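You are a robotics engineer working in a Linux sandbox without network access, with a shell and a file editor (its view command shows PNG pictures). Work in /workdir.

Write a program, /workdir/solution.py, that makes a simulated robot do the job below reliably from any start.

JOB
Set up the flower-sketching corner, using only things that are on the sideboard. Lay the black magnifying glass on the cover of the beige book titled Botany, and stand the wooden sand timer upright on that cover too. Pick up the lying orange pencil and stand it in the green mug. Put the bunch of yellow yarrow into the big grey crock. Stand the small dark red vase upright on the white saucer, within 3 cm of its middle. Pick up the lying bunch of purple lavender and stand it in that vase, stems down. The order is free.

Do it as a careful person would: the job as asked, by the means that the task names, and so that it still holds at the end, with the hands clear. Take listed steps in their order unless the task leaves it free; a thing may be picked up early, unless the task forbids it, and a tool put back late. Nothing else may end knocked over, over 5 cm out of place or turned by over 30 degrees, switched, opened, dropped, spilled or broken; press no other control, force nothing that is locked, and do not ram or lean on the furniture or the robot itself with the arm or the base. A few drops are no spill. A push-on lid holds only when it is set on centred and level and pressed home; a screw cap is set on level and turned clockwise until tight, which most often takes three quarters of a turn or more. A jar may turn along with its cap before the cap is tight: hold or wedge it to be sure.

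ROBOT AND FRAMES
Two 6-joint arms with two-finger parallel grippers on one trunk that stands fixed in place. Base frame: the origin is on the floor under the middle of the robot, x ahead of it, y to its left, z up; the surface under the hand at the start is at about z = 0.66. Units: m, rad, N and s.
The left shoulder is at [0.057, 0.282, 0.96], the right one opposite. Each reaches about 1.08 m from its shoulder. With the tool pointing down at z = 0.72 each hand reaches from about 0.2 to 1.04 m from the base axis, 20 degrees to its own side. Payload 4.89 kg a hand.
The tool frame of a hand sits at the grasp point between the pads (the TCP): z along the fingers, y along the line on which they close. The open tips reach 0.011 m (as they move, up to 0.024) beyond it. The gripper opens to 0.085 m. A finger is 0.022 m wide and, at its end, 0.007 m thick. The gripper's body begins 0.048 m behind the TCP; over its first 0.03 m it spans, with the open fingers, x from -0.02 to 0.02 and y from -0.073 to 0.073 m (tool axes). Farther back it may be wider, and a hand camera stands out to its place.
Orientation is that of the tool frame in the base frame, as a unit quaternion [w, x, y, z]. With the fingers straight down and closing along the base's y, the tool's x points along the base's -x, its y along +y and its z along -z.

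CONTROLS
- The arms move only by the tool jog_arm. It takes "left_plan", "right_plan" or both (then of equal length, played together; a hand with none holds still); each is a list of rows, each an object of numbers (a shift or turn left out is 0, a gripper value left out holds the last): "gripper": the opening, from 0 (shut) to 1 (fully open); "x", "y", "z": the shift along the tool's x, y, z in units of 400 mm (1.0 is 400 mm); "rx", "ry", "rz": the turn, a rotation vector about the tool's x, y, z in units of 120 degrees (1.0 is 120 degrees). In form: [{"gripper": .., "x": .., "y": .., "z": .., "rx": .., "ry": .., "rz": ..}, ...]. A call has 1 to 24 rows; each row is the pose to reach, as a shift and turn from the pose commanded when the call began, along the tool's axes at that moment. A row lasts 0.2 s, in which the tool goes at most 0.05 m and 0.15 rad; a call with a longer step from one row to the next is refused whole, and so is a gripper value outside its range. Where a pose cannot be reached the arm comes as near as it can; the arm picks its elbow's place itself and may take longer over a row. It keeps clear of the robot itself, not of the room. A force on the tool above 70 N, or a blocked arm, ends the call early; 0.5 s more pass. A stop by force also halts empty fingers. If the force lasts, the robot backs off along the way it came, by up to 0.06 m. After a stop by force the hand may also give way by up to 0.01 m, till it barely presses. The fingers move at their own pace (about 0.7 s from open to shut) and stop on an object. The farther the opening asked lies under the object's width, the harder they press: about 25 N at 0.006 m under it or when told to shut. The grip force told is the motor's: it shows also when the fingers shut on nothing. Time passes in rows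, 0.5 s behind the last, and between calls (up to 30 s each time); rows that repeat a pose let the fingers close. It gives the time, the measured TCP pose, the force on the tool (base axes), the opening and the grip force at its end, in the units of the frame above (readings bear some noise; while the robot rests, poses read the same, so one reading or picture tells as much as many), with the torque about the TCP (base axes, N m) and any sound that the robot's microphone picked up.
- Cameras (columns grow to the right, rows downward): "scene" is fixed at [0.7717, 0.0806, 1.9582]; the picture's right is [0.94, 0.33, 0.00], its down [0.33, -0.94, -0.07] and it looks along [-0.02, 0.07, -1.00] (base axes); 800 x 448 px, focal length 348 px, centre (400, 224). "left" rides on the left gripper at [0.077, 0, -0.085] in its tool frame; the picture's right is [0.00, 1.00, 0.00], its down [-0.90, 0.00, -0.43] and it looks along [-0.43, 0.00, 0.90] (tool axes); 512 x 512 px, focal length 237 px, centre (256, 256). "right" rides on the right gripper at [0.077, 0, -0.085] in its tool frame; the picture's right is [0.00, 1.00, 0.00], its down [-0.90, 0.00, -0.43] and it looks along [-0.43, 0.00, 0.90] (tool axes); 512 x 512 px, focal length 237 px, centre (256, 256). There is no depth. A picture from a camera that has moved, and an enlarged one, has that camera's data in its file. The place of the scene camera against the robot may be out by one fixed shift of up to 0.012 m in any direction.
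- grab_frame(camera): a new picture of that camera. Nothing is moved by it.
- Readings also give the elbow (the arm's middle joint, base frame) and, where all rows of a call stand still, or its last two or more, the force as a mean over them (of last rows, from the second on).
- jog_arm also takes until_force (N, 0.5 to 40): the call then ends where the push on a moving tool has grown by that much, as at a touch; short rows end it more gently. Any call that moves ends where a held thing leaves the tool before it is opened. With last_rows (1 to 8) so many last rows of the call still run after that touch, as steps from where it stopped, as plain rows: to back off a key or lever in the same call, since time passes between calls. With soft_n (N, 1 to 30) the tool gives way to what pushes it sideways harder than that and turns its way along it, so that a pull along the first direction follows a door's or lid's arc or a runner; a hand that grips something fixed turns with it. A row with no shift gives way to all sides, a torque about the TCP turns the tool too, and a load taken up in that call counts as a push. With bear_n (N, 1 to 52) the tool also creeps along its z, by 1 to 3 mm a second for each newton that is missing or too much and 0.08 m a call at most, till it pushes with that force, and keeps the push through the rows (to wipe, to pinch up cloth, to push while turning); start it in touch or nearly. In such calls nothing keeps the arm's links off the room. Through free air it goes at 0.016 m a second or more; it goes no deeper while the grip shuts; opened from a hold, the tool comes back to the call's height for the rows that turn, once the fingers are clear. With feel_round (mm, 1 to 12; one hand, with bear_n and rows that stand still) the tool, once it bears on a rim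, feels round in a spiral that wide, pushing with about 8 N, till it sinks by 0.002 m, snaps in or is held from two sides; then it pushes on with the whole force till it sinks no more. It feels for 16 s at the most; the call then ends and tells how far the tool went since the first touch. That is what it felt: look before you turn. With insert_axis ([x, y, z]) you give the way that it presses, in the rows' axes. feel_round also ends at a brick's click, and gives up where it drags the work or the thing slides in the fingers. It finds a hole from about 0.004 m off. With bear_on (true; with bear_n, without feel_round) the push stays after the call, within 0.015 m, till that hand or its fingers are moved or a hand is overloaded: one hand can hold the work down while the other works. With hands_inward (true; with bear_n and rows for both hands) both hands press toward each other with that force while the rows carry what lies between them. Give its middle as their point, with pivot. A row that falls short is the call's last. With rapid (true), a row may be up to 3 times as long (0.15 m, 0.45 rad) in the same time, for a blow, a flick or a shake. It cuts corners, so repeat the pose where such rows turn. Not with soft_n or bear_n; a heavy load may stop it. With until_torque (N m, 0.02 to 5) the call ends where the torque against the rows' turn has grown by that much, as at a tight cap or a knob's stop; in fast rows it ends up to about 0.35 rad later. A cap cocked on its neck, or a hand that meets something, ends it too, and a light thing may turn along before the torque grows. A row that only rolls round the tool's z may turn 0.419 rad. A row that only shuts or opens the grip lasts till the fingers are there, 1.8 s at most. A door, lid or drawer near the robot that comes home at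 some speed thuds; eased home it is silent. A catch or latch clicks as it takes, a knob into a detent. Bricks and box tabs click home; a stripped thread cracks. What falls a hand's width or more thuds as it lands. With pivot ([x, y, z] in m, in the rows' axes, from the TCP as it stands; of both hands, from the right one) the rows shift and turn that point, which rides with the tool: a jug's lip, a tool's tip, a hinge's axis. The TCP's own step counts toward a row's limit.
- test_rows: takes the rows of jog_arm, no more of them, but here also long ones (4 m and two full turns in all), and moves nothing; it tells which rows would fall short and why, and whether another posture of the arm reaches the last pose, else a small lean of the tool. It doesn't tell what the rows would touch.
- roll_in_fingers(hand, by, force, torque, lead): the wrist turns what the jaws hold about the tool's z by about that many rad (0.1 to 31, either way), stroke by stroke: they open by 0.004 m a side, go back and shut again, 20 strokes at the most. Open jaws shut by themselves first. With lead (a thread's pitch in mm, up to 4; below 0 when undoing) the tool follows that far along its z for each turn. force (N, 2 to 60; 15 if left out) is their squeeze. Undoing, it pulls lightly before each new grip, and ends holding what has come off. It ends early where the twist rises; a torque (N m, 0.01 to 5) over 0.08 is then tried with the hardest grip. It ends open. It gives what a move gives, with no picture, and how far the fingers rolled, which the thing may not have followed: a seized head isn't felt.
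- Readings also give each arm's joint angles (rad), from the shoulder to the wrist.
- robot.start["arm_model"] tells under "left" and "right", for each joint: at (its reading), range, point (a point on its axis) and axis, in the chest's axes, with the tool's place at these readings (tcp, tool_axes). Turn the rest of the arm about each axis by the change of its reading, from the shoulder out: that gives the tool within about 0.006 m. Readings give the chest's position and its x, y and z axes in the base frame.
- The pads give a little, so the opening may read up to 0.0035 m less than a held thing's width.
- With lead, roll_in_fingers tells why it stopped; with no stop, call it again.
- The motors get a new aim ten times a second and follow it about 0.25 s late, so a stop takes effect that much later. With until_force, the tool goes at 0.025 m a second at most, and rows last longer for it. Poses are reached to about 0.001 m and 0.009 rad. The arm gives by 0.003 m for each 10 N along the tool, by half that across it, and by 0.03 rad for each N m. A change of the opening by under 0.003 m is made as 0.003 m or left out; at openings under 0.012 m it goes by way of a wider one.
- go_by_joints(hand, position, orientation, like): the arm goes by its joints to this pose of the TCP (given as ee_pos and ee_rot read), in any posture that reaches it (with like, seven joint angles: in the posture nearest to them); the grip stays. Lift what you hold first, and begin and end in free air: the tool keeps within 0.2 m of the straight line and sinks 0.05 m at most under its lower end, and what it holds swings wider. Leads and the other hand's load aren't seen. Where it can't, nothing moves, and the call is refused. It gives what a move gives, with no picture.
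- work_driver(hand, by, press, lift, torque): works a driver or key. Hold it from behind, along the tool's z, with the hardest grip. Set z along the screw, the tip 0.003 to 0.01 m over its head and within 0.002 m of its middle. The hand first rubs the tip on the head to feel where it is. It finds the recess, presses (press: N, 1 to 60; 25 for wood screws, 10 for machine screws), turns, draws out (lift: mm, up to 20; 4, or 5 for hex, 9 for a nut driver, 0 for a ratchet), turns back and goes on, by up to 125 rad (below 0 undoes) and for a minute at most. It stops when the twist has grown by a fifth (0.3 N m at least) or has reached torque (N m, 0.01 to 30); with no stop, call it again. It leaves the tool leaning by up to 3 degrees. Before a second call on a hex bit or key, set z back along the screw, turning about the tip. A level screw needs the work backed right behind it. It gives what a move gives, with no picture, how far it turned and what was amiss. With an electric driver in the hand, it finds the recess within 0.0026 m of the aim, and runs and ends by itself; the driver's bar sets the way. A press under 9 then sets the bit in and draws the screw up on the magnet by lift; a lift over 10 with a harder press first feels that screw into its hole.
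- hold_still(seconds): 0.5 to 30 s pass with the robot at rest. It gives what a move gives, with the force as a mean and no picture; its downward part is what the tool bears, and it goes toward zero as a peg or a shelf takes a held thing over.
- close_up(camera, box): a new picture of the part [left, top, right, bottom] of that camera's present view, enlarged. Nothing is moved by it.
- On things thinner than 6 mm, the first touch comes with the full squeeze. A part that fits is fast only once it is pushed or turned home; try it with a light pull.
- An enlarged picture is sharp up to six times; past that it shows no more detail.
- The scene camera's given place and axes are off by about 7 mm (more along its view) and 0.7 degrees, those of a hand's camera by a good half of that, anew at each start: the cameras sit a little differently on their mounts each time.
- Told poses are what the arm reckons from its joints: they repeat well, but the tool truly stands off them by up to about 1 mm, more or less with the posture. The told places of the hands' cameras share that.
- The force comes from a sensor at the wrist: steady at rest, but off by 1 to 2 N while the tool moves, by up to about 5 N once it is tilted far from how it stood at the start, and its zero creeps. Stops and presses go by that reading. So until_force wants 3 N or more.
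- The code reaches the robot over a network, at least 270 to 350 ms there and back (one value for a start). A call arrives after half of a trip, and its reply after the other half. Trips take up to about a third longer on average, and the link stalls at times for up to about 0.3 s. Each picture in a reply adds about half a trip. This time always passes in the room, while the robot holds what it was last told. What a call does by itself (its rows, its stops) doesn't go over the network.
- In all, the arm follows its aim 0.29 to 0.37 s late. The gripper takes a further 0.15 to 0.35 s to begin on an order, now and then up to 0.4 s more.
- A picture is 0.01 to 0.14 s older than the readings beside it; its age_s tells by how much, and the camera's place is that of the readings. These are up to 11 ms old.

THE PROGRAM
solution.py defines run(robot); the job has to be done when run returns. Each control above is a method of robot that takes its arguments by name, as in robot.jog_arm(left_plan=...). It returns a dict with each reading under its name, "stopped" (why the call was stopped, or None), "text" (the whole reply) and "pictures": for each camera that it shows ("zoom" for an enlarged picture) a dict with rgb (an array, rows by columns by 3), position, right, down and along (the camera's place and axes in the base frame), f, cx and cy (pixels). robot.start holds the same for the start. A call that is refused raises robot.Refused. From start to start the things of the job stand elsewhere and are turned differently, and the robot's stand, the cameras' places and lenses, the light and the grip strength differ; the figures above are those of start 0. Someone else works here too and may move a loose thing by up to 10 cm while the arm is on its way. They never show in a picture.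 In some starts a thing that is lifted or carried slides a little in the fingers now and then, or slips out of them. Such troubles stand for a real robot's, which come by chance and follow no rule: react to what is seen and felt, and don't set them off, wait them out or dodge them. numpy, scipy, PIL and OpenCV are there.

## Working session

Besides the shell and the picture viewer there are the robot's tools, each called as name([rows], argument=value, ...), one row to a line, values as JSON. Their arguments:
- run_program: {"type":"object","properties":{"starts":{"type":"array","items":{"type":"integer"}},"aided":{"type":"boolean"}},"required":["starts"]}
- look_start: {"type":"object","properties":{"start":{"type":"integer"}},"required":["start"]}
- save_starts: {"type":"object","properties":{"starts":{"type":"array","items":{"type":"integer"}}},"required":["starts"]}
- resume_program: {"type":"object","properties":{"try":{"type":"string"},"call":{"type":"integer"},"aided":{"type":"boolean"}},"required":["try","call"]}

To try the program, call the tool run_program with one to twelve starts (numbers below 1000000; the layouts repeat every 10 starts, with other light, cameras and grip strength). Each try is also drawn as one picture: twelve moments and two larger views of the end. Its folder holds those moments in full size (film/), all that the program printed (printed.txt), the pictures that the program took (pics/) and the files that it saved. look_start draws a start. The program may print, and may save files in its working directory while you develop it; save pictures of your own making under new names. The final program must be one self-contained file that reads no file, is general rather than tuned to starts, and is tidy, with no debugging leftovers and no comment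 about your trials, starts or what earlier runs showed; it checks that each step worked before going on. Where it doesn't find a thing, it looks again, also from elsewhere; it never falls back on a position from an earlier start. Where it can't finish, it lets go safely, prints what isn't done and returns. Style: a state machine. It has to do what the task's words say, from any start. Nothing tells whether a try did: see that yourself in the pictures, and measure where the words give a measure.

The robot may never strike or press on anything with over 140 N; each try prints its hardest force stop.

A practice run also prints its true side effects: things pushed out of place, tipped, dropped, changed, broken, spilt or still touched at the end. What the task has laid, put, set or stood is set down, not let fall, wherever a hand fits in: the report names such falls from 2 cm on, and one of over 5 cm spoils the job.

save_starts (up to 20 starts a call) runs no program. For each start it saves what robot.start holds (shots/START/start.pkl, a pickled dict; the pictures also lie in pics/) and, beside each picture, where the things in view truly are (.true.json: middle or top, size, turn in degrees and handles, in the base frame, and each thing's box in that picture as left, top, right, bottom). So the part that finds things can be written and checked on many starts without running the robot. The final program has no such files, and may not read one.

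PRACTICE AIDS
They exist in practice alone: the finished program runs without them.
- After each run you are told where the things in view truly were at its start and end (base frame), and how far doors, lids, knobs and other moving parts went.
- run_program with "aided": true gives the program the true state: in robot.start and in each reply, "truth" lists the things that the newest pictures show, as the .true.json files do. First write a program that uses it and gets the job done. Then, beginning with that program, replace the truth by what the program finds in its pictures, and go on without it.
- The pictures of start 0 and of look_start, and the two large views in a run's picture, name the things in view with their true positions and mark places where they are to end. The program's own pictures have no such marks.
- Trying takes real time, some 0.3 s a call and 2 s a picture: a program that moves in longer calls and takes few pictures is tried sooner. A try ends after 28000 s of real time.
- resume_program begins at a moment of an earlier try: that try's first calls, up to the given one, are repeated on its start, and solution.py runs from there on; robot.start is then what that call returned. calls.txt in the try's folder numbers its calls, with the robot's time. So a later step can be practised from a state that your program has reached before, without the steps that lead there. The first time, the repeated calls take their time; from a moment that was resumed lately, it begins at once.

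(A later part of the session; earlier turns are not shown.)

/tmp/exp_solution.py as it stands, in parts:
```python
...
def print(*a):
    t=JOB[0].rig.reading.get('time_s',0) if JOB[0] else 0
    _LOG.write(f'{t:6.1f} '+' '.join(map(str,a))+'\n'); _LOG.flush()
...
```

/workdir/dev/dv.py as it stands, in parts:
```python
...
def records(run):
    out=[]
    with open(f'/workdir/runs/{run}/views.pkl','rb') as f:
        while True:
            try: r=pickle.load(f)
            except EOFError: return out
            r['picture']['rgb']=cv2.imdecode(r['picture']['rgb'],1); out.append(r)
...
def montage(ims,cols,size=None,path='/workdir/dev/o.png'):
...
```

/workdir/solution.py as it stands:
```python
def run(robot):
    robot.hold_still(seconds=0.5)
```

```bash
cd /workdir; cat src/50_rig.py src/60_grasp.py
```

```text
# ---------------------------------------------------------------- the robot

class Rig:
    """The robot's controls in terms of poses in the base frame."""

    def __init__(self, robot):
        self.robot, self.reading = robot, robot.start
        self.aim = {arm: self.pose(arm) for arm in ARMS}
        self.camera_error = {}

    def pose(self, arm):
        rotation = Rotation.from_quat(np.roll(self.reading[arm + "_ee_rot"], -1))
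        return Pose(np.array(self.reading[arm + "_ee_pos"], float), rotation.as_matrix())

    def joints(self, arm):
        return np.delete(np.array(self.reading[arm + "_joint angles"], float), 2)

    def opening(self, arm):
        return float(self.reading[arm + "_opening"])

    def squeeze(self, arm):
        return float(self.reading[arm + "_grasp_force"])

    def force(self, arm):
        return np.array(self.reading[arm + "_ft_force"], float)

    def _jog(self, arm, rows, **options):
        self.reading = self.robot.jog_arm(**{arm + "_plan": rows}, **options)
        if self.reading["stopped"]:
            self.aim[arm] = self.pose(arm)
        return self.reading["stopped"]

    def follow(self, arm, poses, **options):
        """Goes through the poses, one row each. Returns why it stopped early, or None."""
        for first in range(0, len(poses), 24):
            steps = [self.aim[arm].inverse() @ pose for pose in poses[first:first + 24]]
            rows = [np.append(s.p / 0.4, Rotation.from_matrix(s.R).as_rotvec() / np.radians(120)) for s in steps]
            stopped = self._jog(arm, [dict(zip(("x", "y", "z", "rx", "ry", "rz"), row.tolist())) for row in rows], **options)
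            if stopped:
                return stopped
            self.aim[arm] = poses[first + len(steps) - 1]
            if np.linalg.norm(self.aim[arm].p - self.pose(arm).p) > 0.02:
                self.aim[arm] = self.pose(arm)
                return "the arm fell short"
        return None

    def move(self, arm, pose, pace=0.025, **options):
        return self.follow(arm, self.aim[arm].line_to(pose, pace, 3 * pace), **options)

    def travel(self, arm, corners, pace):
        """Follows a route in joint space; pace is the longest step of a row."""
        for a, b in zip(corners, corners[1:]):
            if a[4] * b[4] < 0:
                stopped = self._change_posture(arm, b)
            else:
                stopped = self.follow(arm, paced(self.aim[arm], tool_poses(arm, joint_line(a, b, 0.004)), pace))
            if stopped or np.abs(self.joints(arm) - b).max() > 0.15:
                return stopped or "the arm took another posture"
        return None

    def _change_posture(self, arm, q):
        pose = tool_poses(arm, q)[0]
        try:
            self.reading = self.robot.go_by_joints(
                hand=arm, position=pose.p.tolist(), like=np.insert(q, 2, 0.0).tolist(),
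                orientation=np.roll(Rotation.from_matrix(pose.R).as_quat(), 1).tolist())
        except self.robot.Refused as refusal:
            return str(refusal)
        self.aim[arm] = self.pose(arm) if self.reading["stopped"] else pose
        return self.reading["stopped"]

    def set_opening(self, arm, width):
        return self._jog(arm, [{"gripper": float(np.clip(width / FULL_OPENING, 0, 1))}])

    def rest(self, seconds=0.5):
        self.reading = self.robot.hold_still(seconds=seconds)

    def balls(self, arm):
        return arm_balls(arm, self.joints(arm), self.opening(arm))

    def view_of(self, camera, picture):
        view = View.of(camera, picture).corrected(self.camera_error.get(camera, np.zeros(6)))
        for arm in ARMS:
            centres, radii = self.balls(arm)
            ahead = (centres - view.pose.p) @ view.pose.R[:, 2] > 0.015
            view.hide(centres[ahead], radii[ahead] + (0.0 if arm == camera else 0.006))
        if camera in ARMS:
            view.hide(self.pose(camera).apply([(0, y, -0.068) for y in (-0.02, 0, 0.02)]), np.full(3, 0.03))
        beam = [(x, y, 0.77) for x in np.arange(-0.11, 0.13, 0.047) for y in np.arange(-0.53, 0.54, 0.053)]
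        view.hide(np.array(beam), np.full(len(beam), 0.045))
        return view

    def look(self, camera):
        return self.view_of(camera, self.robot.grab_frame(camera=camera)["pictures"][camera])

    def look_closely(self, view, points):
        """An enlarged picture of the part of a present view that holds the points."""
        pixels = view.pixels(points)
        low, high = pixels.min(axis=0), pixels.max(axis=0)
        half = np.clip(((high - low) / view.size).max(), 1 / 6, 1) * view.size / 2
        middle = np.clip((low + high) / 2, half, view.size - half)
        box = np.round(np.concatenate([middle - half, middle + half])).astype(int).tolist()
        return self.view_of(view.camera, self.robot.close_up(camera=view.camera, box=box)["pictures"]["zoom"])


def paced(start, poses, pace):
    """Picks rows from closely spaced poses, so that the tool speeds up and slows down gently."""
    steps = [a.inverse() @ b for a, b in zip([start] + poses, poses)]
    way = np.cumsum([max(np.linalg.norm(s.p), Rotation.from_matrix(s.R).magnitude() / 3) for s in steps]) / pace
    count = int(way[-1]) + 2
    speeds = np.minimum(1, 0.5 * np.minimum(np.arange(1, count + 1), np.arange(count, 0, -1)))
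    rows = np.searchsorted(way, np.cumsum(speeds) / speeds.sum() * way[-1] - 1e-9)
    return [poses[k] for k in np.minimum(rows, len(poses) - 1)]


# ---------------------------------------------------------------- grasps and set-downs

@dataclass(frozen=True)
class Grip:
    """How the fingers take a thing: their opening beforehand, its width between the pads, and the tips' height."""
    opening: float
    width: float
    tip_height: float = None
    gentle: bool = False


GRIP = {"magnifier": Grip(0.035, 0.007, 0.0008), "timer": Grip(0.06, 0.0335), "vase": Grip(0.062, 0.0355),
        "pencil": Grip(0.026, 0.008, -0.0004), "lavender": Grip(0.044, 0.0227, 0.0005, gentle=True),
        "stems": Grip(0.036, 0.0102, 0.0012, gentle=True), "heads": Grip(0.08, 0.036, gentle=True)}
LYING_GRASP = {"magnifier": (0.05, [0, 10, -10, 20, -20], 4), "pencil": (0.125, [0, 10, 20], 4),
               "lavender": (0.107, [0, 10, 20], 1), "stems": (0.045, [0, 10, 20], 4)}
HOVER, LIFT, RETREAT = 0.11, 0.07, 0.07
HEADS = np.array([0.2, 0.0, 0.018])
PENCIL_REVERSED = Pose(LENGTH["pencil"] * X_AXIS, turn(np.pi * UP))
YAWS = np.radians(np.arange(0, 360, 15))


def tip_depth(R, opening):
    """How far the lowest edge of the finger tips lies below the TCP."""
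    return -R[2, 2] * finger_reach(opening) + 0.011 * abs(R[2, 0])


def lying_grasp(hold, at, lean, camera_side):
    """The tool leans toward the thing's upper end; the pads' edge on that side crosses the thing at `at`."""
    grip = GRIP[hold]
    R = axes(-np.cos(lean) * UP - np.sin(lean) * X_AXIS, camera_side * X_AXIS)
    height = grip.tip_height + tip_depth(R, grip.width)
    rise = height - (0.01 if hold == "lavender" else 0.004)
    return Pose(np.array([at - 0.011 / np.cos(lean) + rise * np.tan(lean), 0, height]), R)


def grasps(hold):
    """Tool poses in the thing's frame, each with a cost."""
    if hold in ("timer", "vase"):
        height = {"timer": TIMER_HEIGHT - 0.006, "vase": VASE_HEIGHT - 0.004}[hold]
        return [(1.5 * abs(lean), Pose(height * UP, turn(yaw * UP) @ turn(lean * Y_AXIS) @ axes(-UP, X_AXIS)))
                for lean in np.radians([0, 20, -20, 40, -40]) for yaw in YAWS]
    if hold == "heads":
        return [(abs(lean), Pose(HEADS, turn(lean * UP) @ axes(-X_AXIS, side * Y_AXIS)))
                for lean in np.radians([0, 14, -14, 27, -27, 36, -36]) for side in (1, -1)]
    at, leans, weight = LYING_GRASP[hold]
    return [(weight * abs(lean) + (hold == "lavender" and side > 0), lying_grasp(hold, at, lean, side))
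            for lean in np.radians(leans) for side in (1, -1)]


def stood(name, foot, yaw, lean):
    """The pose of a lying thing that is stood with its lower end at foot, leaning away from the hand."""
    R = turn(yaw * UP) @ turn((lean - np.pi / 2) * Y_AXIS)
    return Pose(foot - AXIS_HEIGHT[name] * R[:, 2], R)


def set_downs(name, hold, arm, scene, grasp):
    """Tool poses at which the thing is in its place, or is offered to the other hand, each with a cost."""
    holder = scene.things[HOLDER[name]]
    if hold == "stems":
        poses = [(1 + SIDE[arm] * np.sin(yaw), stood(name, np.array([x, y, scene.board.z + 0.12]), yaw, 0.0))
                 for x in (0.42, 0.5) for y in (0.0, -0.08, 0.08) for yaw in YAWS]
    elif HOLDER[name] == "book":
        middle = np.array([(LENS_TO_END - LENS_RADIUS) / 2 if name == "magnifier" else 0, 0, 0])
        spots = [(20 * abs(x), holder.apply([x, y, 0])) for x in (0, -0.02, 0.02) for y in (-0.047, 0.047)]
        poses = [(cost, Pose(spot, turn(yaw * UP)) @ Pose(-middle, np.eye(3))) for cost, spot in spots for yaw in YAWS]
    elif name == "vase":
        poses = [(0.0, Pose(holder.p + SAUCER_FLOOR * UP, turn(yaw * UP))) for yaw in YAWS]
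    elif name == "pencil":
        poses = [(abs(lean - 0.3), stood(name, holder.p + MUG_FLOOR * UP - 0.04 * lean * heading(yaw), yaw, lean))
                 for lean in (0.3, 0.15, 0.0) for yaw in YAWS]
    elif name == "lavender":
        poses = [(100 * (height - 0.024), stood(name, holder.p + (VASE_FLOOR + height) * UP, yaw, 0.0))
                 for height in (0.024, 0.028, 0.032, 0.036) for yaw in YAWS]
    else:
        poses = [(abs(lean), stood(name, holder.p + CROCK_FLOOR * UP - 0.19 * np.sin(lean) * heading(yaw), yaw, lean))
                 for yaw in YAWS for lean in (0.0, 0.15, -0.15)]
    return [(cost, pose @ grasp) for cost, pose in poses]


def load_of(name, grasp):
    """Balls in the tool frame that cover the held thing."""
    return np.column_stack([grasp.inverse().apply(BODY[name][:, :3]), BODY[name][:, 3]])


def entries(name, hold, arm, scene, pose, grasp):
    """Tool poses clear of the holder from which a straight move leads to the set-down, the best first."""
    if hold == "stems":
        return [pose]
    rim = {"yarrow": CROCK_HEIGHT, "lavender": VASE_HEIGHT, "pencil": MUG_HEIGHT}.get(name, 0.02)
    foot = (pose @ grasp.inverse()).p
    rise = scene.things[HOLDER[name]].p[2] + rim + 0.03 - foot[2]
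    toward_arm = np.cross(UP, unit(at_height(shoulder(arm) - foot, 0)))
    leans = [turn(angle * toward_arm) for angle in ((0.0, 0.2, 0.4) if name == "yarrow" else (0.0,))]
    return [Pose(foot + rise * UP + lean @ (pose.p - foot), lean @ pose.R) for lean in leans]


def strain(q, room):
    """A cost for postures that are tight, stretched or near a joint's limit."""
    limits = np.minimum(q - JOINT_LOW, JOINT_HIGH - q).min(axis=-1)
    return (2 * ramp(room, 0.03, 0.0) + ramp(limits, 0.35, 0.0) + ramp(np.abs(q[..., 4]), 0.6, 0.2)
            + ramp(q[..., 2], 0.9, 0.25))


@dataclass
class SetDown:
    cost: float
    pose: Pose
    above: Pose
    q_above: np.ndarray
    retreat: Pose


@dataclass
class Transfer:
    """A way to take one thing to its place; the grasp is given in the thing's frame."""
    name: str
    hold: str
    arm: str
    cost: float
    thing: Pose
    grasp: Pose
    q_hover: np.ndarray
    q_lifted: np.ndarray
    set_down: SetDown


class Planner:
    """Chooses among grasps and set-downs, with the idle arm taken to stand in the given postures."""

    def __init__(self, scene, idle):
        self.scene, self.idle = scene, idle

    def space(self, arm, opening, without=(), load=None):
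        return Space(self.scene.board, self.scene.tubes(without), arm, self.idle[other(arm)], opening, load)

    def transfers(self, name, hold, present, count=3):
        """The best few transfers, cheapest first; present gives each arm's posture."""
        thing, grip = self.scene.things[name], GRIP[hold]
        frames = [thing, thing @ PENCIL_REVERSED] if name == "pencil" else [thing]
        options = [(cost, frame, grasp) for frame in frames for cost, grasp in grasps(hold)]
        poses = [frame @ grasp for _, frame, grasp in options]
        ranked = []
        for arm in present:
            for flip in (1, -1):
                q = joints_for(arm, poses, flip)
                room = self.space(arm, grip.opening, [name]).room(q, touching=True)
                cost = strain(q, room) + 0.12 * np.abs(q - present[arm]).sum(axis=1) + (flip * present[arm][4] < 0)
                ranked += [(options[k][0] + cost[k], arm, flip, k) for k in np.flatnonzero(room > 0.002)]
        found, tried = [], {}
        for cost, arm, flip, k in sorted(ranked):
            tried[arm, flip] = tried.get((arm, flip), 0) + 1
            if len(found) >= count and cost > sorted(t.cost for t in found)[count - 1] or tried[arm, flip] > 12:
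                continue
            transfer = self._complete(name, hold, arm, flip, cost, *options[k][1:])
            found += [transfer] if transfer else []
        return sorted(found, key=lambda transfer: transfer.cost)[:count]

    def _complete(self, name, hold, arm, flip, cost, thing, grasp):
        pose, grip = thing @ grasp, GRIP[hold]
        q_in, room_in = self.space(arm, grip.opening, [name]).track(pose.line_to(pose.backed(HOVER), 0.02), flip, True)
        q_up, room_up = self.space(arm, grip.width, [name]).track(pose.line_to(pose.shifted(LIFT * UP), 0.02), flip, True)
        if min(room_in, room_up) < 0.002:
            return None
        set_downs_found = self.set_downs(name, hold, arm, grasp, q_up[-1], 1)
        if not set_downs_found:
            return None
        return Transfer(name, hold, arm, cost + set_downs_found[0].cost, thing, grasp, q_in[-1], q_up[-1], set_downs_found[0])

    def set_downs(self, name, hold, arm, grasp, start, count):
        """The best few set-downs for a held thing, in the wrist posture of start."""
        flip, grip, options = np.sign(start[4]), GRIP[hold], set_downs(name, hold, arm, self.scene, grasp)
        load = load_of(name, grasp)
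        opened = self.space(arm, min(grip.width + 0.016, FULL_OPENING), [name] + ["book"] * (HOLDER[name] == "book"))
        loaded = self.space(arm, grip.width, [name] + [HOLDER[name]] * (name != "yarrow"), load)
        q = joints_for(arm, [pose for _, pose in options], flip)
        rough = np.array([cost for cost, _ in options]) + 0.2 * np.abs(q - start).sum(axis=1)
        usable = np.flatnonzero(~np.isnan(rough))
        if not len(usable):
            return []
        chain = arm_chain(arm, q[usable])
        room = np.minimum(opened.hand_room(chain["p"], chain["R"], True)[0], loaded.hand_room(chain["p"], chain["R"], True)[0])
        cost = (rough[usable] + strain(q[usable], room))[room > 0.002]
        found = []
        for cost, k in sorted(zip(cost, usable[room > 0.002]))[:25]:
            pose = options[k][1]
            retreat = pose.backed(RETREAT)
            if opened.track(pose.line_to(retreat, 0.02), flip, True)[1] < 0.002:
                continue
            for above in entries(name, hold, arm, self.scene, pose, grasp):
                q_up, room_up = loaded.track(pose.line_to(above, 0.02), flip, True)
                if room_up > 0.002 and q_up[-1, 2] > 0.45 and (hold != "stems" or self.takeovers(name, arm, q_up[-1], grasp)):
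                    found.append(SetDown(cost, pose, above, q_up[-1], retreat))
                    break
            if len(found) == count:
                break
        return found

    def takeovers(self, name, giver, q, grasp):
        """Transfers by which the other hand takes the yarrow from the giver in that posture."""
        things = {**self.scene.things, name: tool_poses(giver, q)[0] @ grasp.inverse()}
        planner = Planner(replace(self.scene, things=things), {**self.idle, giver: q})
        return planner.transfers(name, "heads", {other(giver): self.idle[other(giver)]}, 1)


def parking_posture(space, arm, eye):
    """A raised and folded posture that has room and hides little of the top from a camera at eye."""
    q = np.array([[swing, lean, bend, lean + bend, np.pi / 2, roll] for swing in (-0.6, -0.9, -1.2, -1.5)
                  for lean, bend in ((-0.55, 2.0), (-0.5, 1.6), (-0.4, 1.3)) for roll in (0.0, -1.0, 1.0)])
    top = board_grid(space.board, 0.04).points(space.board.z + 0.05).reshape(-1, 3)
    hidden = np.array([blocked(eye, top, *arm_balls(arm, row)).mean() for row in q])
    return q[np.argmin(hidden + 5 * ramp(space.room(q), 0.07, 0.0) + 0.01 * np.abs(q - [-0.9, -0.5, 1.6, 1.1, 1.6, 0]).sum(axis=1))]


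SIGHT = unit([-0.15, 0.0, 1.0])         # the tool direction in which the fingers leave the camera a wide view


def viewpoints(target, distance, tilts):
    """Tool poses from which the hand's camera sees the target from that far, with the tool tilted by these angles."""
    leans = [turn(tilt * heading(a)) for tilt in tilts for a in (YAWS[::2] if tilt else [0.0])]
    turns = [lean @ axes(-UP, heading(yaw)) for lean in leans for yaw in YAWS[::2]]
    return [Pose(target - R @ (distance * SIGHT + CAMERA_MOUNT.p), R) for R in turns]
```

```bash
cd /workdir; cat src/70_job.py; for f in aided.py log.py truth.py dv.py mk.sh exp.py mock.py; do echo "### $f"; cat dev/$f; done
```

```text
# ---------------------------------------------------------------- the job

class State(Enum):
    SURVEY, CHOOSE, APPROACH, GRASP, CARRY, HAND_OVER, ALIGN, SET_DOWN, CHECK, RECOVER, REVIEW, DONE = range(12)


class Job:
    """The state machine. Each state's method returns the next state or raises Setback."""

    ATTEMPTS = 4

    def __init__(self, robot):
        self.rig, self.rng = Rig(robot), np.random.default_rng(0)
        self.scene, self.parking = None, {}
        self.pending, self.attempts = list(HOLDER), dict.fromkeys(HOLDER, 0)
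        self.transfer, self.held = None, {}

    def run(self):
        state = State.SURVEY
        while state is not State.DONE:
            try:
                state = getattr(self, state.name.lower())()
            except Setback as setback:
                print(f"{state.name.lower()}: {setback}")
                if "left the tool" in str(setback):
                    self.held.pop(self.transfer.arm, None)
                state = State.DONE if state in (State.SURVEY, State.RECOVER) else State.RECOVER
        for name in self.pending:
            print("Not done:", WORDS[name])

    # -------- moving about

    def planner(self):
        return Planner(self.scene, {arm: self.rig.joints(arm) for arm in ARMS})

    def go(self, arm, q):
        """Moves the arm, with what it holds, to a posture."""
        name, load, upright = None, None, None
        if arm in self.held:
            name, grasp = self.held[arm].name, self.held[arm].grasp
            load = load_of(name, grasp)
            upright = grasp.R[2] if name not in LENGTH else None
        start = self.rig.joints(arm)
        if np.abs(start - q).max() < 0.01:
            return
        corners = self.planner().space(arm, self.rig.opening(arm), [name], load).route(start, q, self.rng, upright)
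        if corners is None:
            raise Setback(f"no free way for the {arm} arm")
        self.must(self.rig.travel(arm, corners, 0.028 if name else 0.042))

    @staticmethod
    def must(stopped):
        if stopped:
            raise Setback(stopped)

    def park(self, arm):
        self.go(arm, self.parking[arm])

    def aim_camera(self, arm, poses, costs=0.0):
        """Takes the hand to the best of these poses."""
        start, space = self.rig.joints(arm), self.planner().space(arm, self.rig.opening(arm))
        q = np.vstack([joints_for(arm, poses, flip) for flip in (1, -1)])
        rough = np.tile(costs + np.zeros(len(poses)), 2) + 0.15 * np.abs(q - start).sum(axis=1) + 1.5 * (q[:, 4] * start[4] < 0)
        best = np.argsort(rough)[:min(300, np.count_nonzero(~np.isnan(rough)))]
        room = space.room(q[best])
        for k in sorted(np.flatnonzero(room > 0.025), key=lambda k: rough[best[k]] + strain(q[best[k]], room[k] / 2))[:3]:
            corners = space.route(start, q[best[k]], self.rng)
            if corners:
                self.must(self.rig.travel(arm, corners, 0.042))
                return True
        return False

    def watch(self, arm, targets, known_from):
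        """A close picture of the targets by this arm's camera, from across the known lines of sight."""
        middle = np.mean(targets, axis=0)
        poses = [pose for distance in (0.3, 0.42, 0.55) for pose in viewpoints(middle, distance, [0.5, 0.8, 1.05])]
        eyes = np.array([(pose @ CAMERA_MOUNT).p for pose in poses])
        sights = unit(eyes - middle)
        costs = 3 * np.linalg.norm(eyes - middle, axis=1) + 3 * np.abs(sights[:, 2] - 0.55)
        for eye in known_from:
            costs += 4 * (sights @ unit(eye - middle)) ** 2 + 2 * (unit(sights[:, :2]) @ unit((eye - middle)[:2])) ** 2
        centres, radii = self.rig.balls(other(arm))
        if gap(middle, self.scene.things["crock"].p) > 0.1:
            centres = np.vstack([centres, self.scene.things["crock"].p + np.outer([0.08, 0.14, 0.2], UP)])
            radii = np.append(radii, [0.105] * 3)
        for target in targets:
            costs += 4 * blocked(eyes, target + 0.02 * unit(eyes - target), centres, radii + 0.008)
        if not self.aim_camera(arm, poses, costs):
            return []
        around = [target + 0.05 * side for target in targets for side in np.vstack([np.eye(3), -np.eye(3)])]
        return [self.rig.look_closely(self.rig.look(arm), around)]

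    # -------- the states

    def survey(self):
        rig = self.rig
        views = [rig.view_of(camera, rig.robot.start["pictures"][camera]) for camera in ("scene", *ARMS)]
        board = find_board(views, SURFACE_HEIGHT)
        spots = [board.point(u, v) for u in np.arange(board.ends[0] - 0.15, board.ends[1], 0.12) for v in (-0.1, -0.25, -0.38)]
        spots = [spot for spot in spots if min(gap(spot, shoulder(arm)) for arm in ARMS) > 0.36]
        self.scene = Scene(board, clutter=[(*spot[:2], -1, 0.1, board.z + 0.25) for spot in spots])
        for arm in ARMS:
            self.parking[arm] = parking_posture(self.planner().space(arm, FULL_OPENING), arm, views[0].pose.p)
        for arm in ARMS:
            self.park(other(arm))
            middle = board.local(np.array([0.45, 0.22 * SIDE[arm]]))[0]
            for shift, yaw in ((0.12, 1.3), (0.0, -1.3), (-0.12, 0.3)):
                poses = viewpoints(board.point(middle + shift * SIDE[arm], -0.26), 0.42, [0.0, 0.25])
                costs = np.array([2 * (1 + pose.R[2, 2]) * 10 + 2 * (1 + pose.R[:, 0] @ heading(yaw)) for pose in poses])
                if self.aim_camera(arm, poses, costs):
                    views.append(rig.look(arm))
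        self.park(ARMS[1])
        views += self.overview()
        self.adopt(views)
        return State.CHOOSE

    def overview(self):
        """The scene camera's pictures of the whole top."""
        whole, board = self.rig.look("scene"), self.scene.board
        edges = np.linspace(board.ends[0] - 0.1, board.ends[1], 5)
        return [whole] + [self.rig.look_closely(whole, [board.point(u, v) for u in pair for v in (0, -board.depth)])
                          for pair in zip(edges, edges[1:])]

    def choose(self):
        present = {arm: self.rig.joints(arm) for arm in ARMS}
        for name in self.pending:
            if self.attempts[name] < self.ATTEMPTS and HOLDER[name] not in self.pending:
                if name == "yarrow":
                    giver = max(ARMS, key=lambda arm: gap(shoulder(arm), self.scene.things["crock"].p))
                    transfers = Planner(self.scene, self.parking).transfers(name, "stems", {giver: present[giver]})
                else:
                    transfers = Planner(self.scene, self.parking).transfers(name, name, present)
                if transfers:
                    self.transfer = transfers[0]
                    self.scene.things[name] = self.transfer.thing
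                    self.attempts[name] += 1
                    return State.APPROACH
        return State.REVIEW

    def approach(self):
        name, arm = self.transfer.name, self.transfer.arm
        if not self.held:
            self.park(other(arm))
        self.must(self.rig.set_opening(arm, GRIP[self.transfer.hold].opening))
        self.go(arm, self.transfer.q_hover)
        if self.relocate(name, arm) > 0.015:
            return State.CHOOSE
        return State.GRASP

    def grasp(self):
        rig, name, arm = self.rig, self.transfer.name, self.transfer.arm
        grip = GRIP[self.transfer.hold]
        pose = self.scene.things[name] @ self.transfer.grasp
        self.must(rig.move(arm, pose.backed(0.055), 0.02))
        if self.relocate(name, arm) > 0.008:
            self.must(rig.move(arm, pose.backed(HOVER)))
            return State.CHOOSE
        pose = self.scene.things[name] @ self.transfer.grasp
        self.must(rig.move(arm, pose.backed(0.05), 0.01))
        if grip.tip_height is None:
            self.must(rig.move(arm, pose, 0.005, until_force=5))
        else:
            pose = self.feel_for_top(arm, pose, grip)
        self.close_on(arm, grip)
        self.transfer.grasp = self.scene.things[name].inverse() @ pose
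        giver = self.held.pop(other(arm), None)
        self.held[arm] = self.transfer
        if giver:
            self.must(rig.set_opening(giver.arm, GRIP[giver.hold].opening))
            self.must(rig.move(giver.arm, giver.set_down.retreat, 0.015))
            self.check_hold()
        self.must(rig.move(arm, pose.shifted(0.015 * UP), 0.005))
        self.must(rig.move(arm, pose.shifted(LIFT * UP), 0.014))
        self.check_hold()
        return State.CARRY

    def feel_for_top(self, arm, pose, grip):
        """Lowers the open fingers till they touch the top, and returns the grasp pose at the height felt."""
        rig = self.rig
        spare = grip.tip_height + tip_depth(pose.R, grip.width) - tip_depth(pose.R, grip.opening)
        touch = pose.shifted(-spare * UP)
        self.must(rig.move(arm, pose.shifted(max(0.004 - spare, 0) * UP), 0.005, until_force=5))
        if not rig.move(arm, touch.shifted(-0.007 * UP), 0.001, until_force=4):
            raise Setback("the top was not felt")
        error = rig.pose(arm).p[2] - touch.p[2]
        print("touch error", round(error, 4), rig.force(arm))
        if error > 0.004:
            raise Setback("a finger landed on something")
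        pose = pose.shifted(error * UP)
        self.must(rig.move(arm, pose, 0.004))
        return pose

    def close_on(self, arm, grip):
        rig = self.rig
        if not grip.gentle:
            rig.set_opening(arm, 0.0)
        else:
            for asked in grip.width - 0.003 - 0.0031 * np.arange(5):
                if asked < 0:
                    break
                rig.set_opening(arm, asked)
                print("asked", round(asked, 4), rig.opening(arm), rig.squeeze(arm), rig.reading["stopped"])
                if rig.squeeze(arm) > 4:
                    break
        print("closed", rig.opening(arm), rig.squeeze(arm))
        if abs(rig.opening(arm) - grip.width) > (0.017 if grip.gentle else 0.004) or rig.squeeze(arm) < 3:
            raise Setback("the fingers did not close on the thing as expected")

    def check_hold(self):
        rig, grip = self.rig, GRIP[self.transfer.hold]
        arm = self.transfer.arm
        if grip.gentle and rig.squeeze(arm) < 3:
            print("tighten", rig.opening(arm), rig.squeeze(arm))
            rig.set_opening(arm, rig.opening(arm) - 0.004)
        print("hold", rig.opening(arm), rig.squeeze(arm), rig.force(arm))
        if rig.squeeze(arm) < 1.5 or rig.opening(arm) < 0.5 * grip.width:
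            del self.held[arm]
            raise Setback("the thing has left the fingers")

    def carry(self):
        transfer = self.transfer
        options = self.planner().set_downs(transfer.name, transfer.hold, transfer.arm, transfer.grasp, self.rig.joints(transfer.arm), 3)
        if not options:
            raise Setback("the holder is out of reach")
        transfer.set_down = options[0]
        self.go(transfer.arm, transfer.set_down.q_above)
        self.check_hold()
        return State.HAND_OVER if transfer.hold == "stems" else State.ALIGN

    def hand_over(self):
        name, giver = self.transfer.name, self.transfer.arm
        self.scene.things[name] = self.rig.pose(giver) @ self.transfer.grasp.inverse()
        transfers = self.planner().takeovers(name, giver, self.rig.joints(giver), self.transfer.grasp)
        if not transfers:
            raise Setback("the other hand cannot take over")
        self.transfer = transfers[0]
        return State.APPROACH

    def align(self):
        transfer = self.transfer
        holder = HOLDER[transfer.name]
        before = self.scene.things[holder]
        if transfer.name in LENGTH:
            tool = self.rig.pose(transfer.arm)
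            end = (tool @ transfer.grasp.inverse()).apply([0, 0, AXIS_HEIGHT[transfer.name]])
            self.rig.set_opening(other(transfer.arm), FULL_OPENING)
            targets = [end + 0.03 * UP, end - 0.03 * UP]
            views = self.watch(other(transfer.arm), targets, [(tool @ CAMERA_MOUNT).p])
            if views:
                views += self.watch(other(transfer.arm), targets, [views[0].pose.p])
            print("watch", [(v.pose.p - end).round(2) for v in views], "tool y", tool.R[:, 1].round(2))
        if self.relocate(holder, transfer.arm) > 0.012:
            return State.CARRY
        shift = self.scene.things[holder].p - before.p
        down = transfer.set_down
        down.pose, down.above, down.retreat = (pose.shifted(shift) for pose in (down.pose, down.above, down.retreat))
        self.must(self.rig.move(transfer.arm, down.above, 0.01))
        return State.SET_DOWN

    def set_down(self):
        rig, name, arm, down = self.rig, self.transfer.name, self.transfer.arm, self.transfer.set_down
        stopped = rig.move(arm, down.pose.shifted(0.008 * UP), 0.004, until_force=4)
        if not stopped:
            stopped = rig.move(arm, down.pose.shifted(-(0.0 if name == 'lavender' else 0.008) * UP), 0.0012, until_force=3.5)
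        early = rig.pose(arm).p[2] - down.pose.p[2]
        print("set down", round(early, 4), bool(stopped), rig.force(arm), rig.opening(arm), rig.squeeze(arm))
        self.scene.things[name] = rig.pose(arm) @ self.transfer.grasp.inverse()
        rig.set_opening(arm, min(rig.opening(arm) + 0.018, FULL_OPENING))
        del self.held[arm]
        self.must(rig.move(arm, down.retreat.shifted(early * UP), 0.012))
        return State.CHECK

    def check(self):
        name = self.transfer.name
        self.relocate(HOLDER[name], self.transfer.arm)
        self.pending.remove(name)
        return State.CHOOSE

    def recover(self):
        arm = self.transfer.arm
        if self.held:
            return State.DONE
        self.rig.set_opening(arm, max(self.rig.opening(arm), GRIP[self.transfer.hold].opening))
        self.rig.move(arm, self.rig.aim[arm].shifted(0.06 * UP), 0.015)
        self.relocate(self.transfer.name, arm)
        return State.CHOOSE

    def review(self):
        for arm in ARMS:
            self.park(arm)
        self.overview()
        return State.DONE


def run(robot):
    Job(robot).run()
### aided.py
def adopt(s,views):
    s.scene.things=truth_poses(TRUTH.values()); s.scene.clutter=[]
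    b=s.scene.board; p=TRUTH['pencil']
    if 'mug' not in s.scene.things: print('no mug'); s.pending.remove('pencil')
    o=np.array(p['centre']); ev=heading(np.radians(p['yaw'])); s.scene.board=Board(at_height(o+.41*ev,.66),ev,.49,(-.755,.755),.66)
    for u,v in ((.1,.15),(.16,.15),(.22,.15),(.28,.15),(.45,.15)): s.scene.clutter.append((*(o+u*b.along+v*ev)[:2],-1,.04,.71))
def relocate(s,name,arm):
    old=s.scene.things[name]; v=s.rig.look(arm)
    pts=old.apply(BODY[name][:,:3]) if name in BODY else old.p+np.array([[.1,0,0],[-.1,0,0],[0,.1,0],[0,-.1,0],[0,0,.1]])
    if STATE[0] in('align','check','approach'): s.rig.look_closely(s.rig.look('scene'),pts)
    new=truth_poses(TRUTH.values())[name]
    if name=='pencil' and new.R[:,0]@old.R[:,0]<0: new=new@PENCIL_REVERSED
    if name=='yarrow' and s.held: print('in air: expected centre',old.apply([.105,0,.018]),'axis',old.R[:,0],TRUTH['yarrow bunch']); return 0
    if name=='vase' and 'vase' not in s.pending: new=Pose(at_height(new.p,old.p[2]),new.R)
    s.scene.things[name]=new; d=gap(old.p,new.p)
    if d>.003: print('MOVED',name,new.p-old.p)
    return d
Job.adopt=adopt; Job.relocate=relocate
### log.py


# ---- development hooks
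import pickle, time, builtins, traceback
np.set_printoptions(precision=4,suppress=True,linewidth=170)
_LOG=open('log.txt','w'); _DUMP=open('views.pkl','wb'); TRUTH={}; JOB=[None]; STATE=['']
def print(*a):
    t=JOB[0].rig.reading.get('time_s',0) if JOB[0] else 0
    _LOG.write(f'{t:6.1f} '+' '.join(map(str,a))+'\n'); _LOG.flush()
def _truth(r):
    if 'truth' in r:
        t=r['truth']; t=t['things'] if isinstance(t,dict) else t
        for x in t: TRUTH[x['name']+('/top' if 'top' in x else '')]=x
class Spy:
    def __init__(s,r): s._r=r; s.start=r.start; s.Refused=r.Refused; _truth(r.start)
    def __getattr__(s,n):
        f=getattr(s._r,n)
        def g(**k):
            r=f(**k); _truth(r)
            odd=[x[:x.find(';')][:110] for x in r['text'].split('\n') if x and not x.startswith(('left','right','chest','time_s'))]
            if odd and n not in('grab_frame','close_up'): print('   ODD',n,odd)
            return r
        return g
_view_of=Rig.view_of
def view_of(s,camera,picture):
    v=_view_of(s,camera,picture); j=JOB[0]; t=j.transfer if j else None
    pickle.dump(dict(camera=camera,picture={k:(cv2.imencode('.png',np.asarray(x,np.uint8))[1] if k=='rgb' else x) for k,x in picture.items()},reading={k:x for k,x in s.reading.items() if k not in('pictures','truth','arm_model')},truth=dict(TRUTH),state=STATE[0],name=t and t.name,arm=t and t.arm,holding=j and list(j.held),hold=t and t.hold,grasp=t and (t.grasp.p,t.grasp.R),error=dict(s.camera_error)),_DUMP); _DUMP.flush()
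    return v
Rig.view_of=view_of
def _wrap(n):
    f=getattr(Job,n)
    def g(s):
        STATE[0]=n; t=s.transfer; t0=time.process_time()
        try: return f(s)
        finally:
            t=s.transfer
            x=[k for k,v in NAMES.items() if t and v==t.name]; x=TRUTH.get(x[0]) if x else None
            if n in('choose','hand_over') and t: print('CHOOSE',t.hold,t.arm,'flip',np.sign(t.q_hover[4]),'cost',round(t.cost,1),'lean',round(np.degrees(np.arccos(min(1,-t.grasp.R[2,2])))),'side',np.sign(t.grasp.R[0,0]),'down',t.set_down.pose.p,f'cpu {time.process_time()-t0:.1f}')
            else: print(' end',n,t and t.name,x and (x['centre'],x['yaw'],x['tilt']),f'cpu {time.process_time()-t0:.1f}')
    setattr(Job,n,g)
for _s in State:
    if _s is not State.DONE: _wrap(_s.name.lower())
def run(robot):
    JOB[0]=Job(Spy(robot))
    try: JOB[0].run()
    except Exception: print(traceback.format_exc()); builtins.print('CRASH'); raise
    builtins.print('pending',JOB[0].pending)
### truth.py
NAMES={'magnifying glass':'magnifier','botany book':'book','sand timer':'timer','pencil':'pencil','mug':'mug','yarrow bunch':'yarrow','stoneware crock':'crock','glazed vase':'vase','saucer':'saucer','lavender bunch':'lavender'}
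def truth_poses(things):
    out={}
    for t in things:
        n=NAMES.get(t['name'])
        if n is None: continue
        yaw=np.radians(t['yaw']); R=turn(yaw*UP)
        if n=='mug':
            if 'top' in t: out[n]=Pose(at_height(t['top'],.66),R)
            elif n not in out: out[n]=Pose(at_height(t['centre'],.66)-.018*R[:,0],R)
            continue
        c=np.array(t['centre']); f=at_height(c,t['foot_top_z'][0])
        if n=='book': out[n]=Pose(at_height(c,.7),R)
        elif n=='pencil': R=turn((yaw+np.pi/2)*UP); out[n]=Pose(at_height(c,.66)-.089*R[:,0],R)
        elif n in LENGTH: out[n]=Pose(at_height(c,.66)-LENGTH[n]/2*R[:,0],R)
        elif n=='magnifier': R=turn((yaw+MAGFLIP)*UP); out[n]=Pose(f-.029*R[:,0],R)
        else: out[n]=Pose(f,np.eye(3))
    return out
MAGFLIP=0
### dv.py
import sys; sys.path.insert(0,'/workdir/dev')
from core import *
import pickle,time,json,glob
exec(open('/workdir/dev/truth.py').read())
np.set_printoptions(precision=4,suppress=True,linewidth=170)
def records(run):
    out=[]
    with open(f'/workdir/runs/{run}/views.pkl','rb') as f:
        while True:
            try: r=pickle.load(f)
            except EOFError: return out
            r['picture']['rgb']=cv2.imdecode(r['picture']['rgb'],1); out.append(r)
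def view_of(r,error=None):
    class R: start=r['reading']
    rig=Rig(R); rig.camera_error=r['error'] if error is None else error
    return rig.view_of(r['camera'],r['picture'])
def montage(ims,cols,size=None,path='/workdir/dev/o.png'):
    size=size or ims[0].shape[1::-1]; ims=[np.clip(i,0,255).astype('u1') for i in ims]; ims=[np.dstack([i]*3) if i.ndim==2 else i for i in ims]
    out=[]
    for i in ims:
        k=min(size[0]/i.shape[1],size[1]/i.shape[0]); i=cv2.resize(i,None,fx=k,fy=k,interpolation=cv2.INTER_AREA if k<1 else cv2.INTER_CUBIC)[:size[1],:size[0]]
        o=np.zeros((size[1],size[0],3),'u1'); o[:i.shape[0],:i.shape[1]]=i; out.append(o)
    out+=[out[0]*0]*(-len(out)%cols)
    cv2.imwrite(path,np.vstack([np.hstack(out[k:k+cols]) for k in range(0,len(out),cols)])[...,::-1])
### mk.sh
#!/bin/bash
cd /workdir; cat src/*.py > dev/core.py; [ -n "$1" ] && cat dev/core.py "$@" > solution.py; true
### exp.py
def st(rig,arm): return f'{rig.opening(arm)*1000:.1f}/{rig.squeeze(arm):.0f}'
def tr(n): t=TRUTH[n]; return t['tilt']
def relocate(s,name,arm):
    old=s.scene.things[name]; s.rig.look(arm); new=truth_poses(TRUTH.values())[name]
    if name=='pencil' and new.R[:,0]@old.R[:,0]<0: new=new@PENCIL_REVERSED
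    s.scene.things[name]=new; return gap(old.p,new.p)
Job.relocate=relocate
def cycle(s,name,hold,at,lean,mode,repeat=0):
    rig=s.rig; LYING_GRASP[hold]=(at,[lean],1); key={'pencil':'pencil','lavender':'lavender bunch','yarrow':'yarrow bunch'}[name]
    for k in range(3):
        if TRUTH[key]['centre'][2]<.6 or TRUTH[key]['centre'][2]>.69: print('RESULT gone'); return
        s.scene.things[name]=truth_poses(TRUTH.values())[name]
        ts=Planner(s.scene,s.parking).transfers(name,hold,{a:rig.joints(a) for a in ARMS},1)
        if not ts: print('RESULT no plan',name,at,lean); return
        t=s.transfer=ts[0]; s.scene.things[name]=t.thing; arm=t.arm
        if s.approach() is State.GRASP:
            pose=s.scene.things[name]@t.grasp; rig.move(arm,pose.backed(.04))
            if s.relocate(name,arm)<.004: break
            rig.move(arm,pose.backed(.11))
    pose=s.feel_for_top(arm,pose,GRIP[hold]); log=[]
    for a in repeat or []:
        rig.set_opening(arm,a); log.append(f'{a*1000:.1f}:'+st(rig,arm)); rig.set_opening(arm,GRIP[hold].opening)
    for a in mode: rig.set_opening(arm,a); log.append(st(rig,arm))
    s.held[arm]=t; res='held'
    try:
        s.must(rig.move(arm,pose.shifted(.015*UP),.005)); s.must(rig.move(arm,pose.shifted(.07*UP),.014)); q=rig.joints(arm); log.append(st(rig,arm))
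        s.go(arm,t.set_down.q_above); log.append(st(rig,arm)); rig.rest(20); rig.look(arm); log.append(st(rig,arm))
        exp=rig.pose(arm)@t.grasp.inverse(); log.append(f"off {(np.array(TRUTH[key]['centre'])-exp.apply([LENGTH[name]/2,0,.0035 if name=='pencil' else .011]))@exp.R*1000} tilt {tr(key)} exp {np.degrees(np.arcsin(exp.R[2,0])):.0f}")
        s.go(arm,q); s.must(rig.move(arm,pose.shifted(.002*UP),.01))
    except Setback as e: res='LOST '+str(e)[:45]; pose=rig.pose(arm)
    s.held.clear(); print('RESULT',name,arm,at,lean,res,*log)
    rig.set_opening(arm,GRIP[hold].opening); rig.move(arm,pose.backed(.08)); rig.look(arm); rig.look('scene')
def run(robot):
    s=JOB[0]=Job(Spy(robot)); rig=s.rig
    views=[rig.view_of(c,robot.start['pictures'][c]) for c in ('scene',*ARMS)]
    s.scene=Scene(find_board(views,.66)); s.adopt(views)
    s.parking={a:parking_posture(s.planner().space(a,.085),a,views[0].pose.p) for a in ARMS}
    P,L='pencil','lavender'
    for args in [(P,P,.125,0,[0],[.0066,.0061,.0058,.005,.004]*3),(P,P,.125,0,[0,.0046]),(P,P,.125,20,[0,.0046]),(P,P,.125,20,[0]),(P,P,.125,10,[0,.0046]),
                 (L,L,.107,0,[.0198],[.0198]*5),(L,L,.107,20,[.0198],[.0198]*5),(L,L,.102,20,[.0198]),(L,L,.112,10,[.0198]),('yarrow','stems',.045,10,[.0072],[.0072]*10)]:
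        try: cycle(s,*args)
        except Setback as e: print('RESULT fail',args[:4],e); s.held.clear(); rig.set_opening(s.transfer.arm,.04); rig.move(s.transfer.arm,rig.aim[s.transfer.arm].shifted(.08*UP))
### mock.py
"""Kinematic stand-in for the robot: python dev/mock.py START..."""
import sys,os,json,pickle,copy,time
os.makedirs('/tmp/mock',exist_ok=True); src=open('/workdir/solution.py').read(); os.chdir('/tmp/mock')
exec(src)
class Refused(Exception): pass
MUG={0:(.44,.612),1:(.45,.42),5:(.70,.45)}
class Mock:
    Refused=Refused
    def __init__(s,k):
        s.start=pickle.load(open(f'/workdir/shots/{k}/start.pkl','rb'))
        s.T={t['name']+('/top' if 'top' in t else ''):t for c in ('scene','left','right') for t in json.load(open(f'/workdir/shots/{k}/pics/000_{c}.true.json'))['things']}
        s.start['truth']=list(s.T.values()); s.r={k:v for k,v in s.start.items() if k!='pictures'}; s.r['text']=''; s.n=0; s.pics=0
        s.q={a:np.delete(s.r[a+'_joint angles'],2) for a in ARMS}; s.cmd={a:tool_poses(a,s.q[a])[0] for a in ARMS}
    def out(s,stop=None):
        s.n+=1
        for a in ARMS:
            P=tool_poses(a,s.q[a])[0]; s.r[a+'_ee_pos']=P.p.tolist(); s.r[a+'_ee_rot']=np.roll(Rotation.from_matrix(P.R).as_quat(),1).tolist(); s.r[a+'_joint angles']=np.insert(s.q[a],2,0).tolist()
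        s.r['stopped']=stop; s.r['time_s']+=1; r=dict(s.r); r.pop('truth',None); return r
    def jog_arm(s,**k):
        a='left' if 'left_plan' in k else 'right'; rows=k[a+'_plan']; base=last=s.cmd[a]; assert 1<=len(rows)<=24; j=JOB[0]
        for i,r in enumerate(rows):
            P=base@Pose(np.array([r.get(c,0) for c in 'xyz'])*.4,turn(np.array([r.get(c,0) for c in('rx','ry','rz')])*np.radians(120)))
            d=last.inverse()@P
            assert np.linalg.norm(d.p)<=.05 and Rotation.from_matrix(d.R).magnitude()<=.15,('long row',d.p,Rotation.from_matrix(d.R).magnitude())
            last=P; q=joints_for(a,[P],np.sign(s.q[a][4]))[0]; s.r['time_s']+=.2
            if np.isnan(q).any(): print('   MOCK unreachable',P.p)
            else:
                if np.abs(q-s.q[a]).max()>.5: print('   MOCK jump',q-s.q[a])
                s.q[a]=q
            s.cmd[a]=P
            if 'gripper' in r:
                w=r['gripper']*.085; W=GRIP[j.transfer.hold].width if STATE[0] in('grasp','set_down') and a==j.transfer.arm else 0
                s.r[a+'_opening']=max(w,W); s.r[a+'_grasp_force']=min(25,max(0,W-w)*2500)
            if k.get('until_force'):
                if STATE[0]=='grasp' and P.p[2]-tip_depth(P.R,s.r[a+'_opening'])<.66: return s.out('touch')
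                if STATE[0]=='set_down' and P.p[2]<j.transfer.set_down.pose.p[2]-.001: return s.out('touch')
        return s.out()
    def go_by_joints(s,hand,position,orientation,like): s.q[hand]=np.delete(like,2); s.cmd[hand]=tool_poses(hand,s.q[hand])[0]; print('   MOCK flip',hand); return s.out()
    def hold_still(s,seconds): return s.out()
    def grab_frame(s,camera):
        p=dict(s.start['pictures'][camera]); s.pics+=1
        if camera!='scene': C=s.cmd[camera]@CAMERA_MOUNT; p.update(position=C.p,right=C.R[:,0],down=C.R[:,1],along=C.R[:,2])
        return dict(pictures={camera:p},text='')
    def close_up(s,camera,box): return dict(pictures={'zoom':s.grab_frame(camera)['pictures'][camera]},text='')
def relocate(s,name,arm): return 0.0
Job.relocate=relocate
for k in sys.argv[1:]:
    TRUTH.clear(); m=Mock(int(k)); print('=====',k); t0=time.time(); run(m); builtins.print(k,'calls',m.n,'pics',m.pics,'robot s',round(m.r['time_s']),'cpu',round(time.time()-t0,1))
```

```bash
cd /workdir; bash dev/mk.sh; cat > /tmp/a.py <<'E'
exec(open('/workdir/dev/dv.py').read())
R=records('013_start20')
for i,r in enumerate(R): print(i,r['camera'],r['state'],r['name'],r['arm'],r['picture']['rgb'].shape,round(r['picture']['f']),end=' | ')
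montage([r['picture']['rgb'] for r in R[:14]],4,(480,400))
E
python /tmp/a.py; ls runs
```

```text
0 scene survey None None (448, 800, 3) 585 | 1 left survey None None (512, 512, 3) 237 | 2 right survey None None (512, 512, 3) 237 | 3 left survey None None (512, 512, 3) 237 | 4 left survey None None (512, 512, 3) 237 | 5 left survey None None (512, 512, 3) 237 | 6 right survey None None (512, 512, 3) 237 | 7 right survey None None (512, 512, 3) 237 | 8 right survey None None (512, 512, 3) 237 | 9 scene survey None None (448, 800, 3) 585 | 10 scene survey None None (448, 800, 3) 1070 | 11 scene survey None None (448, 800, 3) 1027 | 12 scene survey None None (448, 800, 3) 985 | 13 scene survey None None (448, 800, 3) 942 | 14 right approach magnifier right (512, 512, 3) 237 | 15 scene approach magnifier right (448, 800, 3) 585 | 16 scene approach magnifier right (448, 800, 3) 3492 | 17 right grasp magnifier right (512, 512, 3) 237 | 18 right align magnifier right (512, 512, 3) 237 | 19 scene align magnifier right (448, 800, 3) 585 | 20 scene align magnifier right (448, 800, 3) 3271 | 21 right check magnifier right (512, 512, 3) 237 | 22 scene check magnifier right (448, 800, 3) 585 | 23 scene check magnifier right (448, 800, 3) 3271 | 24 right approach timer right (512, 512, 3) 237 | 25 scene approach timer right (448, 800, 3) 585 | 26 scene approach timer right (448, 800, 3) 3490 | 27 right grasp timer right (512, 512, 3) 237 | 28 right align timer right (512, 512, 3) 237 | 29 scene align timer right (448, 800, 3) 585 | 30 scene align timer right (448, 800, 3) 3271 | 31 right check timer right (512, 512, 3) 237 | 32 scene check timer right (448, 800, 3) 585 | 33 scene check timer right (448, 800, 3) 3271 | 34 left approach yarrow left (512, 512, 3) 237 | 35 scene approach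 yarrow left (448, 800, 3) 585 | 36 scene approach yarrow left (448, 800, 3) 3492 | 37 left grasp yarrow left (512, 512, 3) 237 | 38 left approach yarrow left (512, 512, 3) 237 | 39 scene approach yarrow left (448, 800, 3) 585 | 40 scene approach yarrow left (448, 800, 3) 3490 | 41 left grasp yarrow left (512, 512, 3) 237 | 42 right approach yarrow right (512, 512, 3) 237 | 43 scene approach yarrow right (448, 800, 3) 585 | 44 scene approach yarrow right (448, 800, 3) 3490 | 45 right grasp yarrow right (512, 512, 3) 237 | 46 left align yarrow right (512, 512, 3) 237 | 47 left align yarrow right (512, 512, 3) 1426 | 48 left align yarrow right (512, 512, 3) 237 | 49 left align yarrow right (512, 512, 3) 1409 | 50 right align yarrow right (512, 512, 3) 237 | 51 scene align yarrow right (448, 800, 3) 585 | 52 scene align yarrow right (448, 800, 3) 3492 | 53 right check yarrow right (512, 512, 3) 237 | 54 scene check yarrow right (448, 800, 3) 585 | 55 scene check yarrow right (448, 800, 3) 3492 | 56 left approach vase left (512, 512, 3) 237 | 57 scene approach vase left (448, 800, 3) 585 | 58 scene approach vase left (448, 800, 3) 3517 | 59 left grasp vase left (512, 512, 3) 237 | 60 left align vase left (512, 512, 3) 237 | 61 scene align vase left (448, 800, 3) 585 | 62 scene align vase left (448, 800, 3) 3118 | 63 left check vase left (512, 512, 3) 237 | 64 scene check vase left (448, 800, 3) 585 | 65 scene check vase left (448, 800, 3) 3118 | 66 left approach lavender left (512, 512, 3) 237 | 67 scene approach lavender left (448, 800, 3) 585 | 68 scene approach lavender left (448, 800, 3) 3490 | 69 left grasp lavender left (512, 512, 3) 237 | 70 left recover lavender left (512, 512, 3) 237 | 71 left approach lavender left (512, 512, 3) 237 | 72 scene approach lavender left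 (448, 800, 3) 585 | 73 scene approach lavender left (448, 800, 3) 3517 | 74 left grasp lavender left (512, 512, 3) 237 | 75 left recover lavender left (512, 512, 3) 237 | 76 left approach lavender left (512, 512, 3) 237 | 77 scene approach lavender left (448, 800, 3) 585 | 78 scene approach lavender left (448, 800, 3) 3517 | 79 left grasp lavender left (512, 512, 3) 237 | 80 left recover lavender left (512, 512, 3) 237 | 81 left approach lavender left (512, 512, 3) 237 | 82 scene approach lavender left (448, 800, 3) 585 | 83 scene approach lavender left (448, 800, 3) 3517 | 84 left grasp lavender left (512, 512, 3) 237 | 85 right align lavender left (512, 512, 3) 237 | 86 right align lavender left (512, 512, 3) 1212 | 87 right align lavender left (512, 512, 3) 237 | 88 right align lavender left (512, 512, 3) 1122 | 89 left align lavender left (512, 512, 3) 237 | 90 scene align lavender left (448, 800, 3) 585 | 91 scene align lavender left (448, 800, 3) 3517 | 92 left check lavender left (512, 512, 3) 237 | 93 scene check lavender left (448, 800, 3) 585 | 94 scene check lavender left (448, 800, 3) 3492 | 95 left approach pencil left (512, 512, 3) 237 | 96 scene approach pencil left (448, 800, 3) 585 | 97 scene approach pencil left (448, 800, 3) 3492 | 98 left grasp pencil left (512, 512, 3) 237 | 99 left recover pencil left (512, 512, 3) 237 | 100 scene review pencil left (448, 800, 3) 585 | 101 scene review pencil left (448, 800, 3) 1053 | 102 scene review pencil left (448, 800, 3) 1007 | 103 scene review pencil left (448, 800, 3) 964 | 104 scene review pencil left (448, 800, 3) 922 | 002_start2
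003_start2
004_start12
004_start14
004_start16
004_start2
004_start4
004_start6
005_start12
005_start2
005_start4
006_start2
007_start2
008_start12
008_start14
008_start2
008_start4
008_start6
009_start2
010_start2
010_start3
011_start2
011_start3
011_start8
012_start4
012_start9
013_start20
013_start21
013_start22
013_start23
013_start24
013_start25
013_start26
013_start27
013_start28
013_start29
014_start22
014_start24
014_start28
015_start22
015_start23
015_start24
015_start28
016_start22
017_start22
018_start22
```

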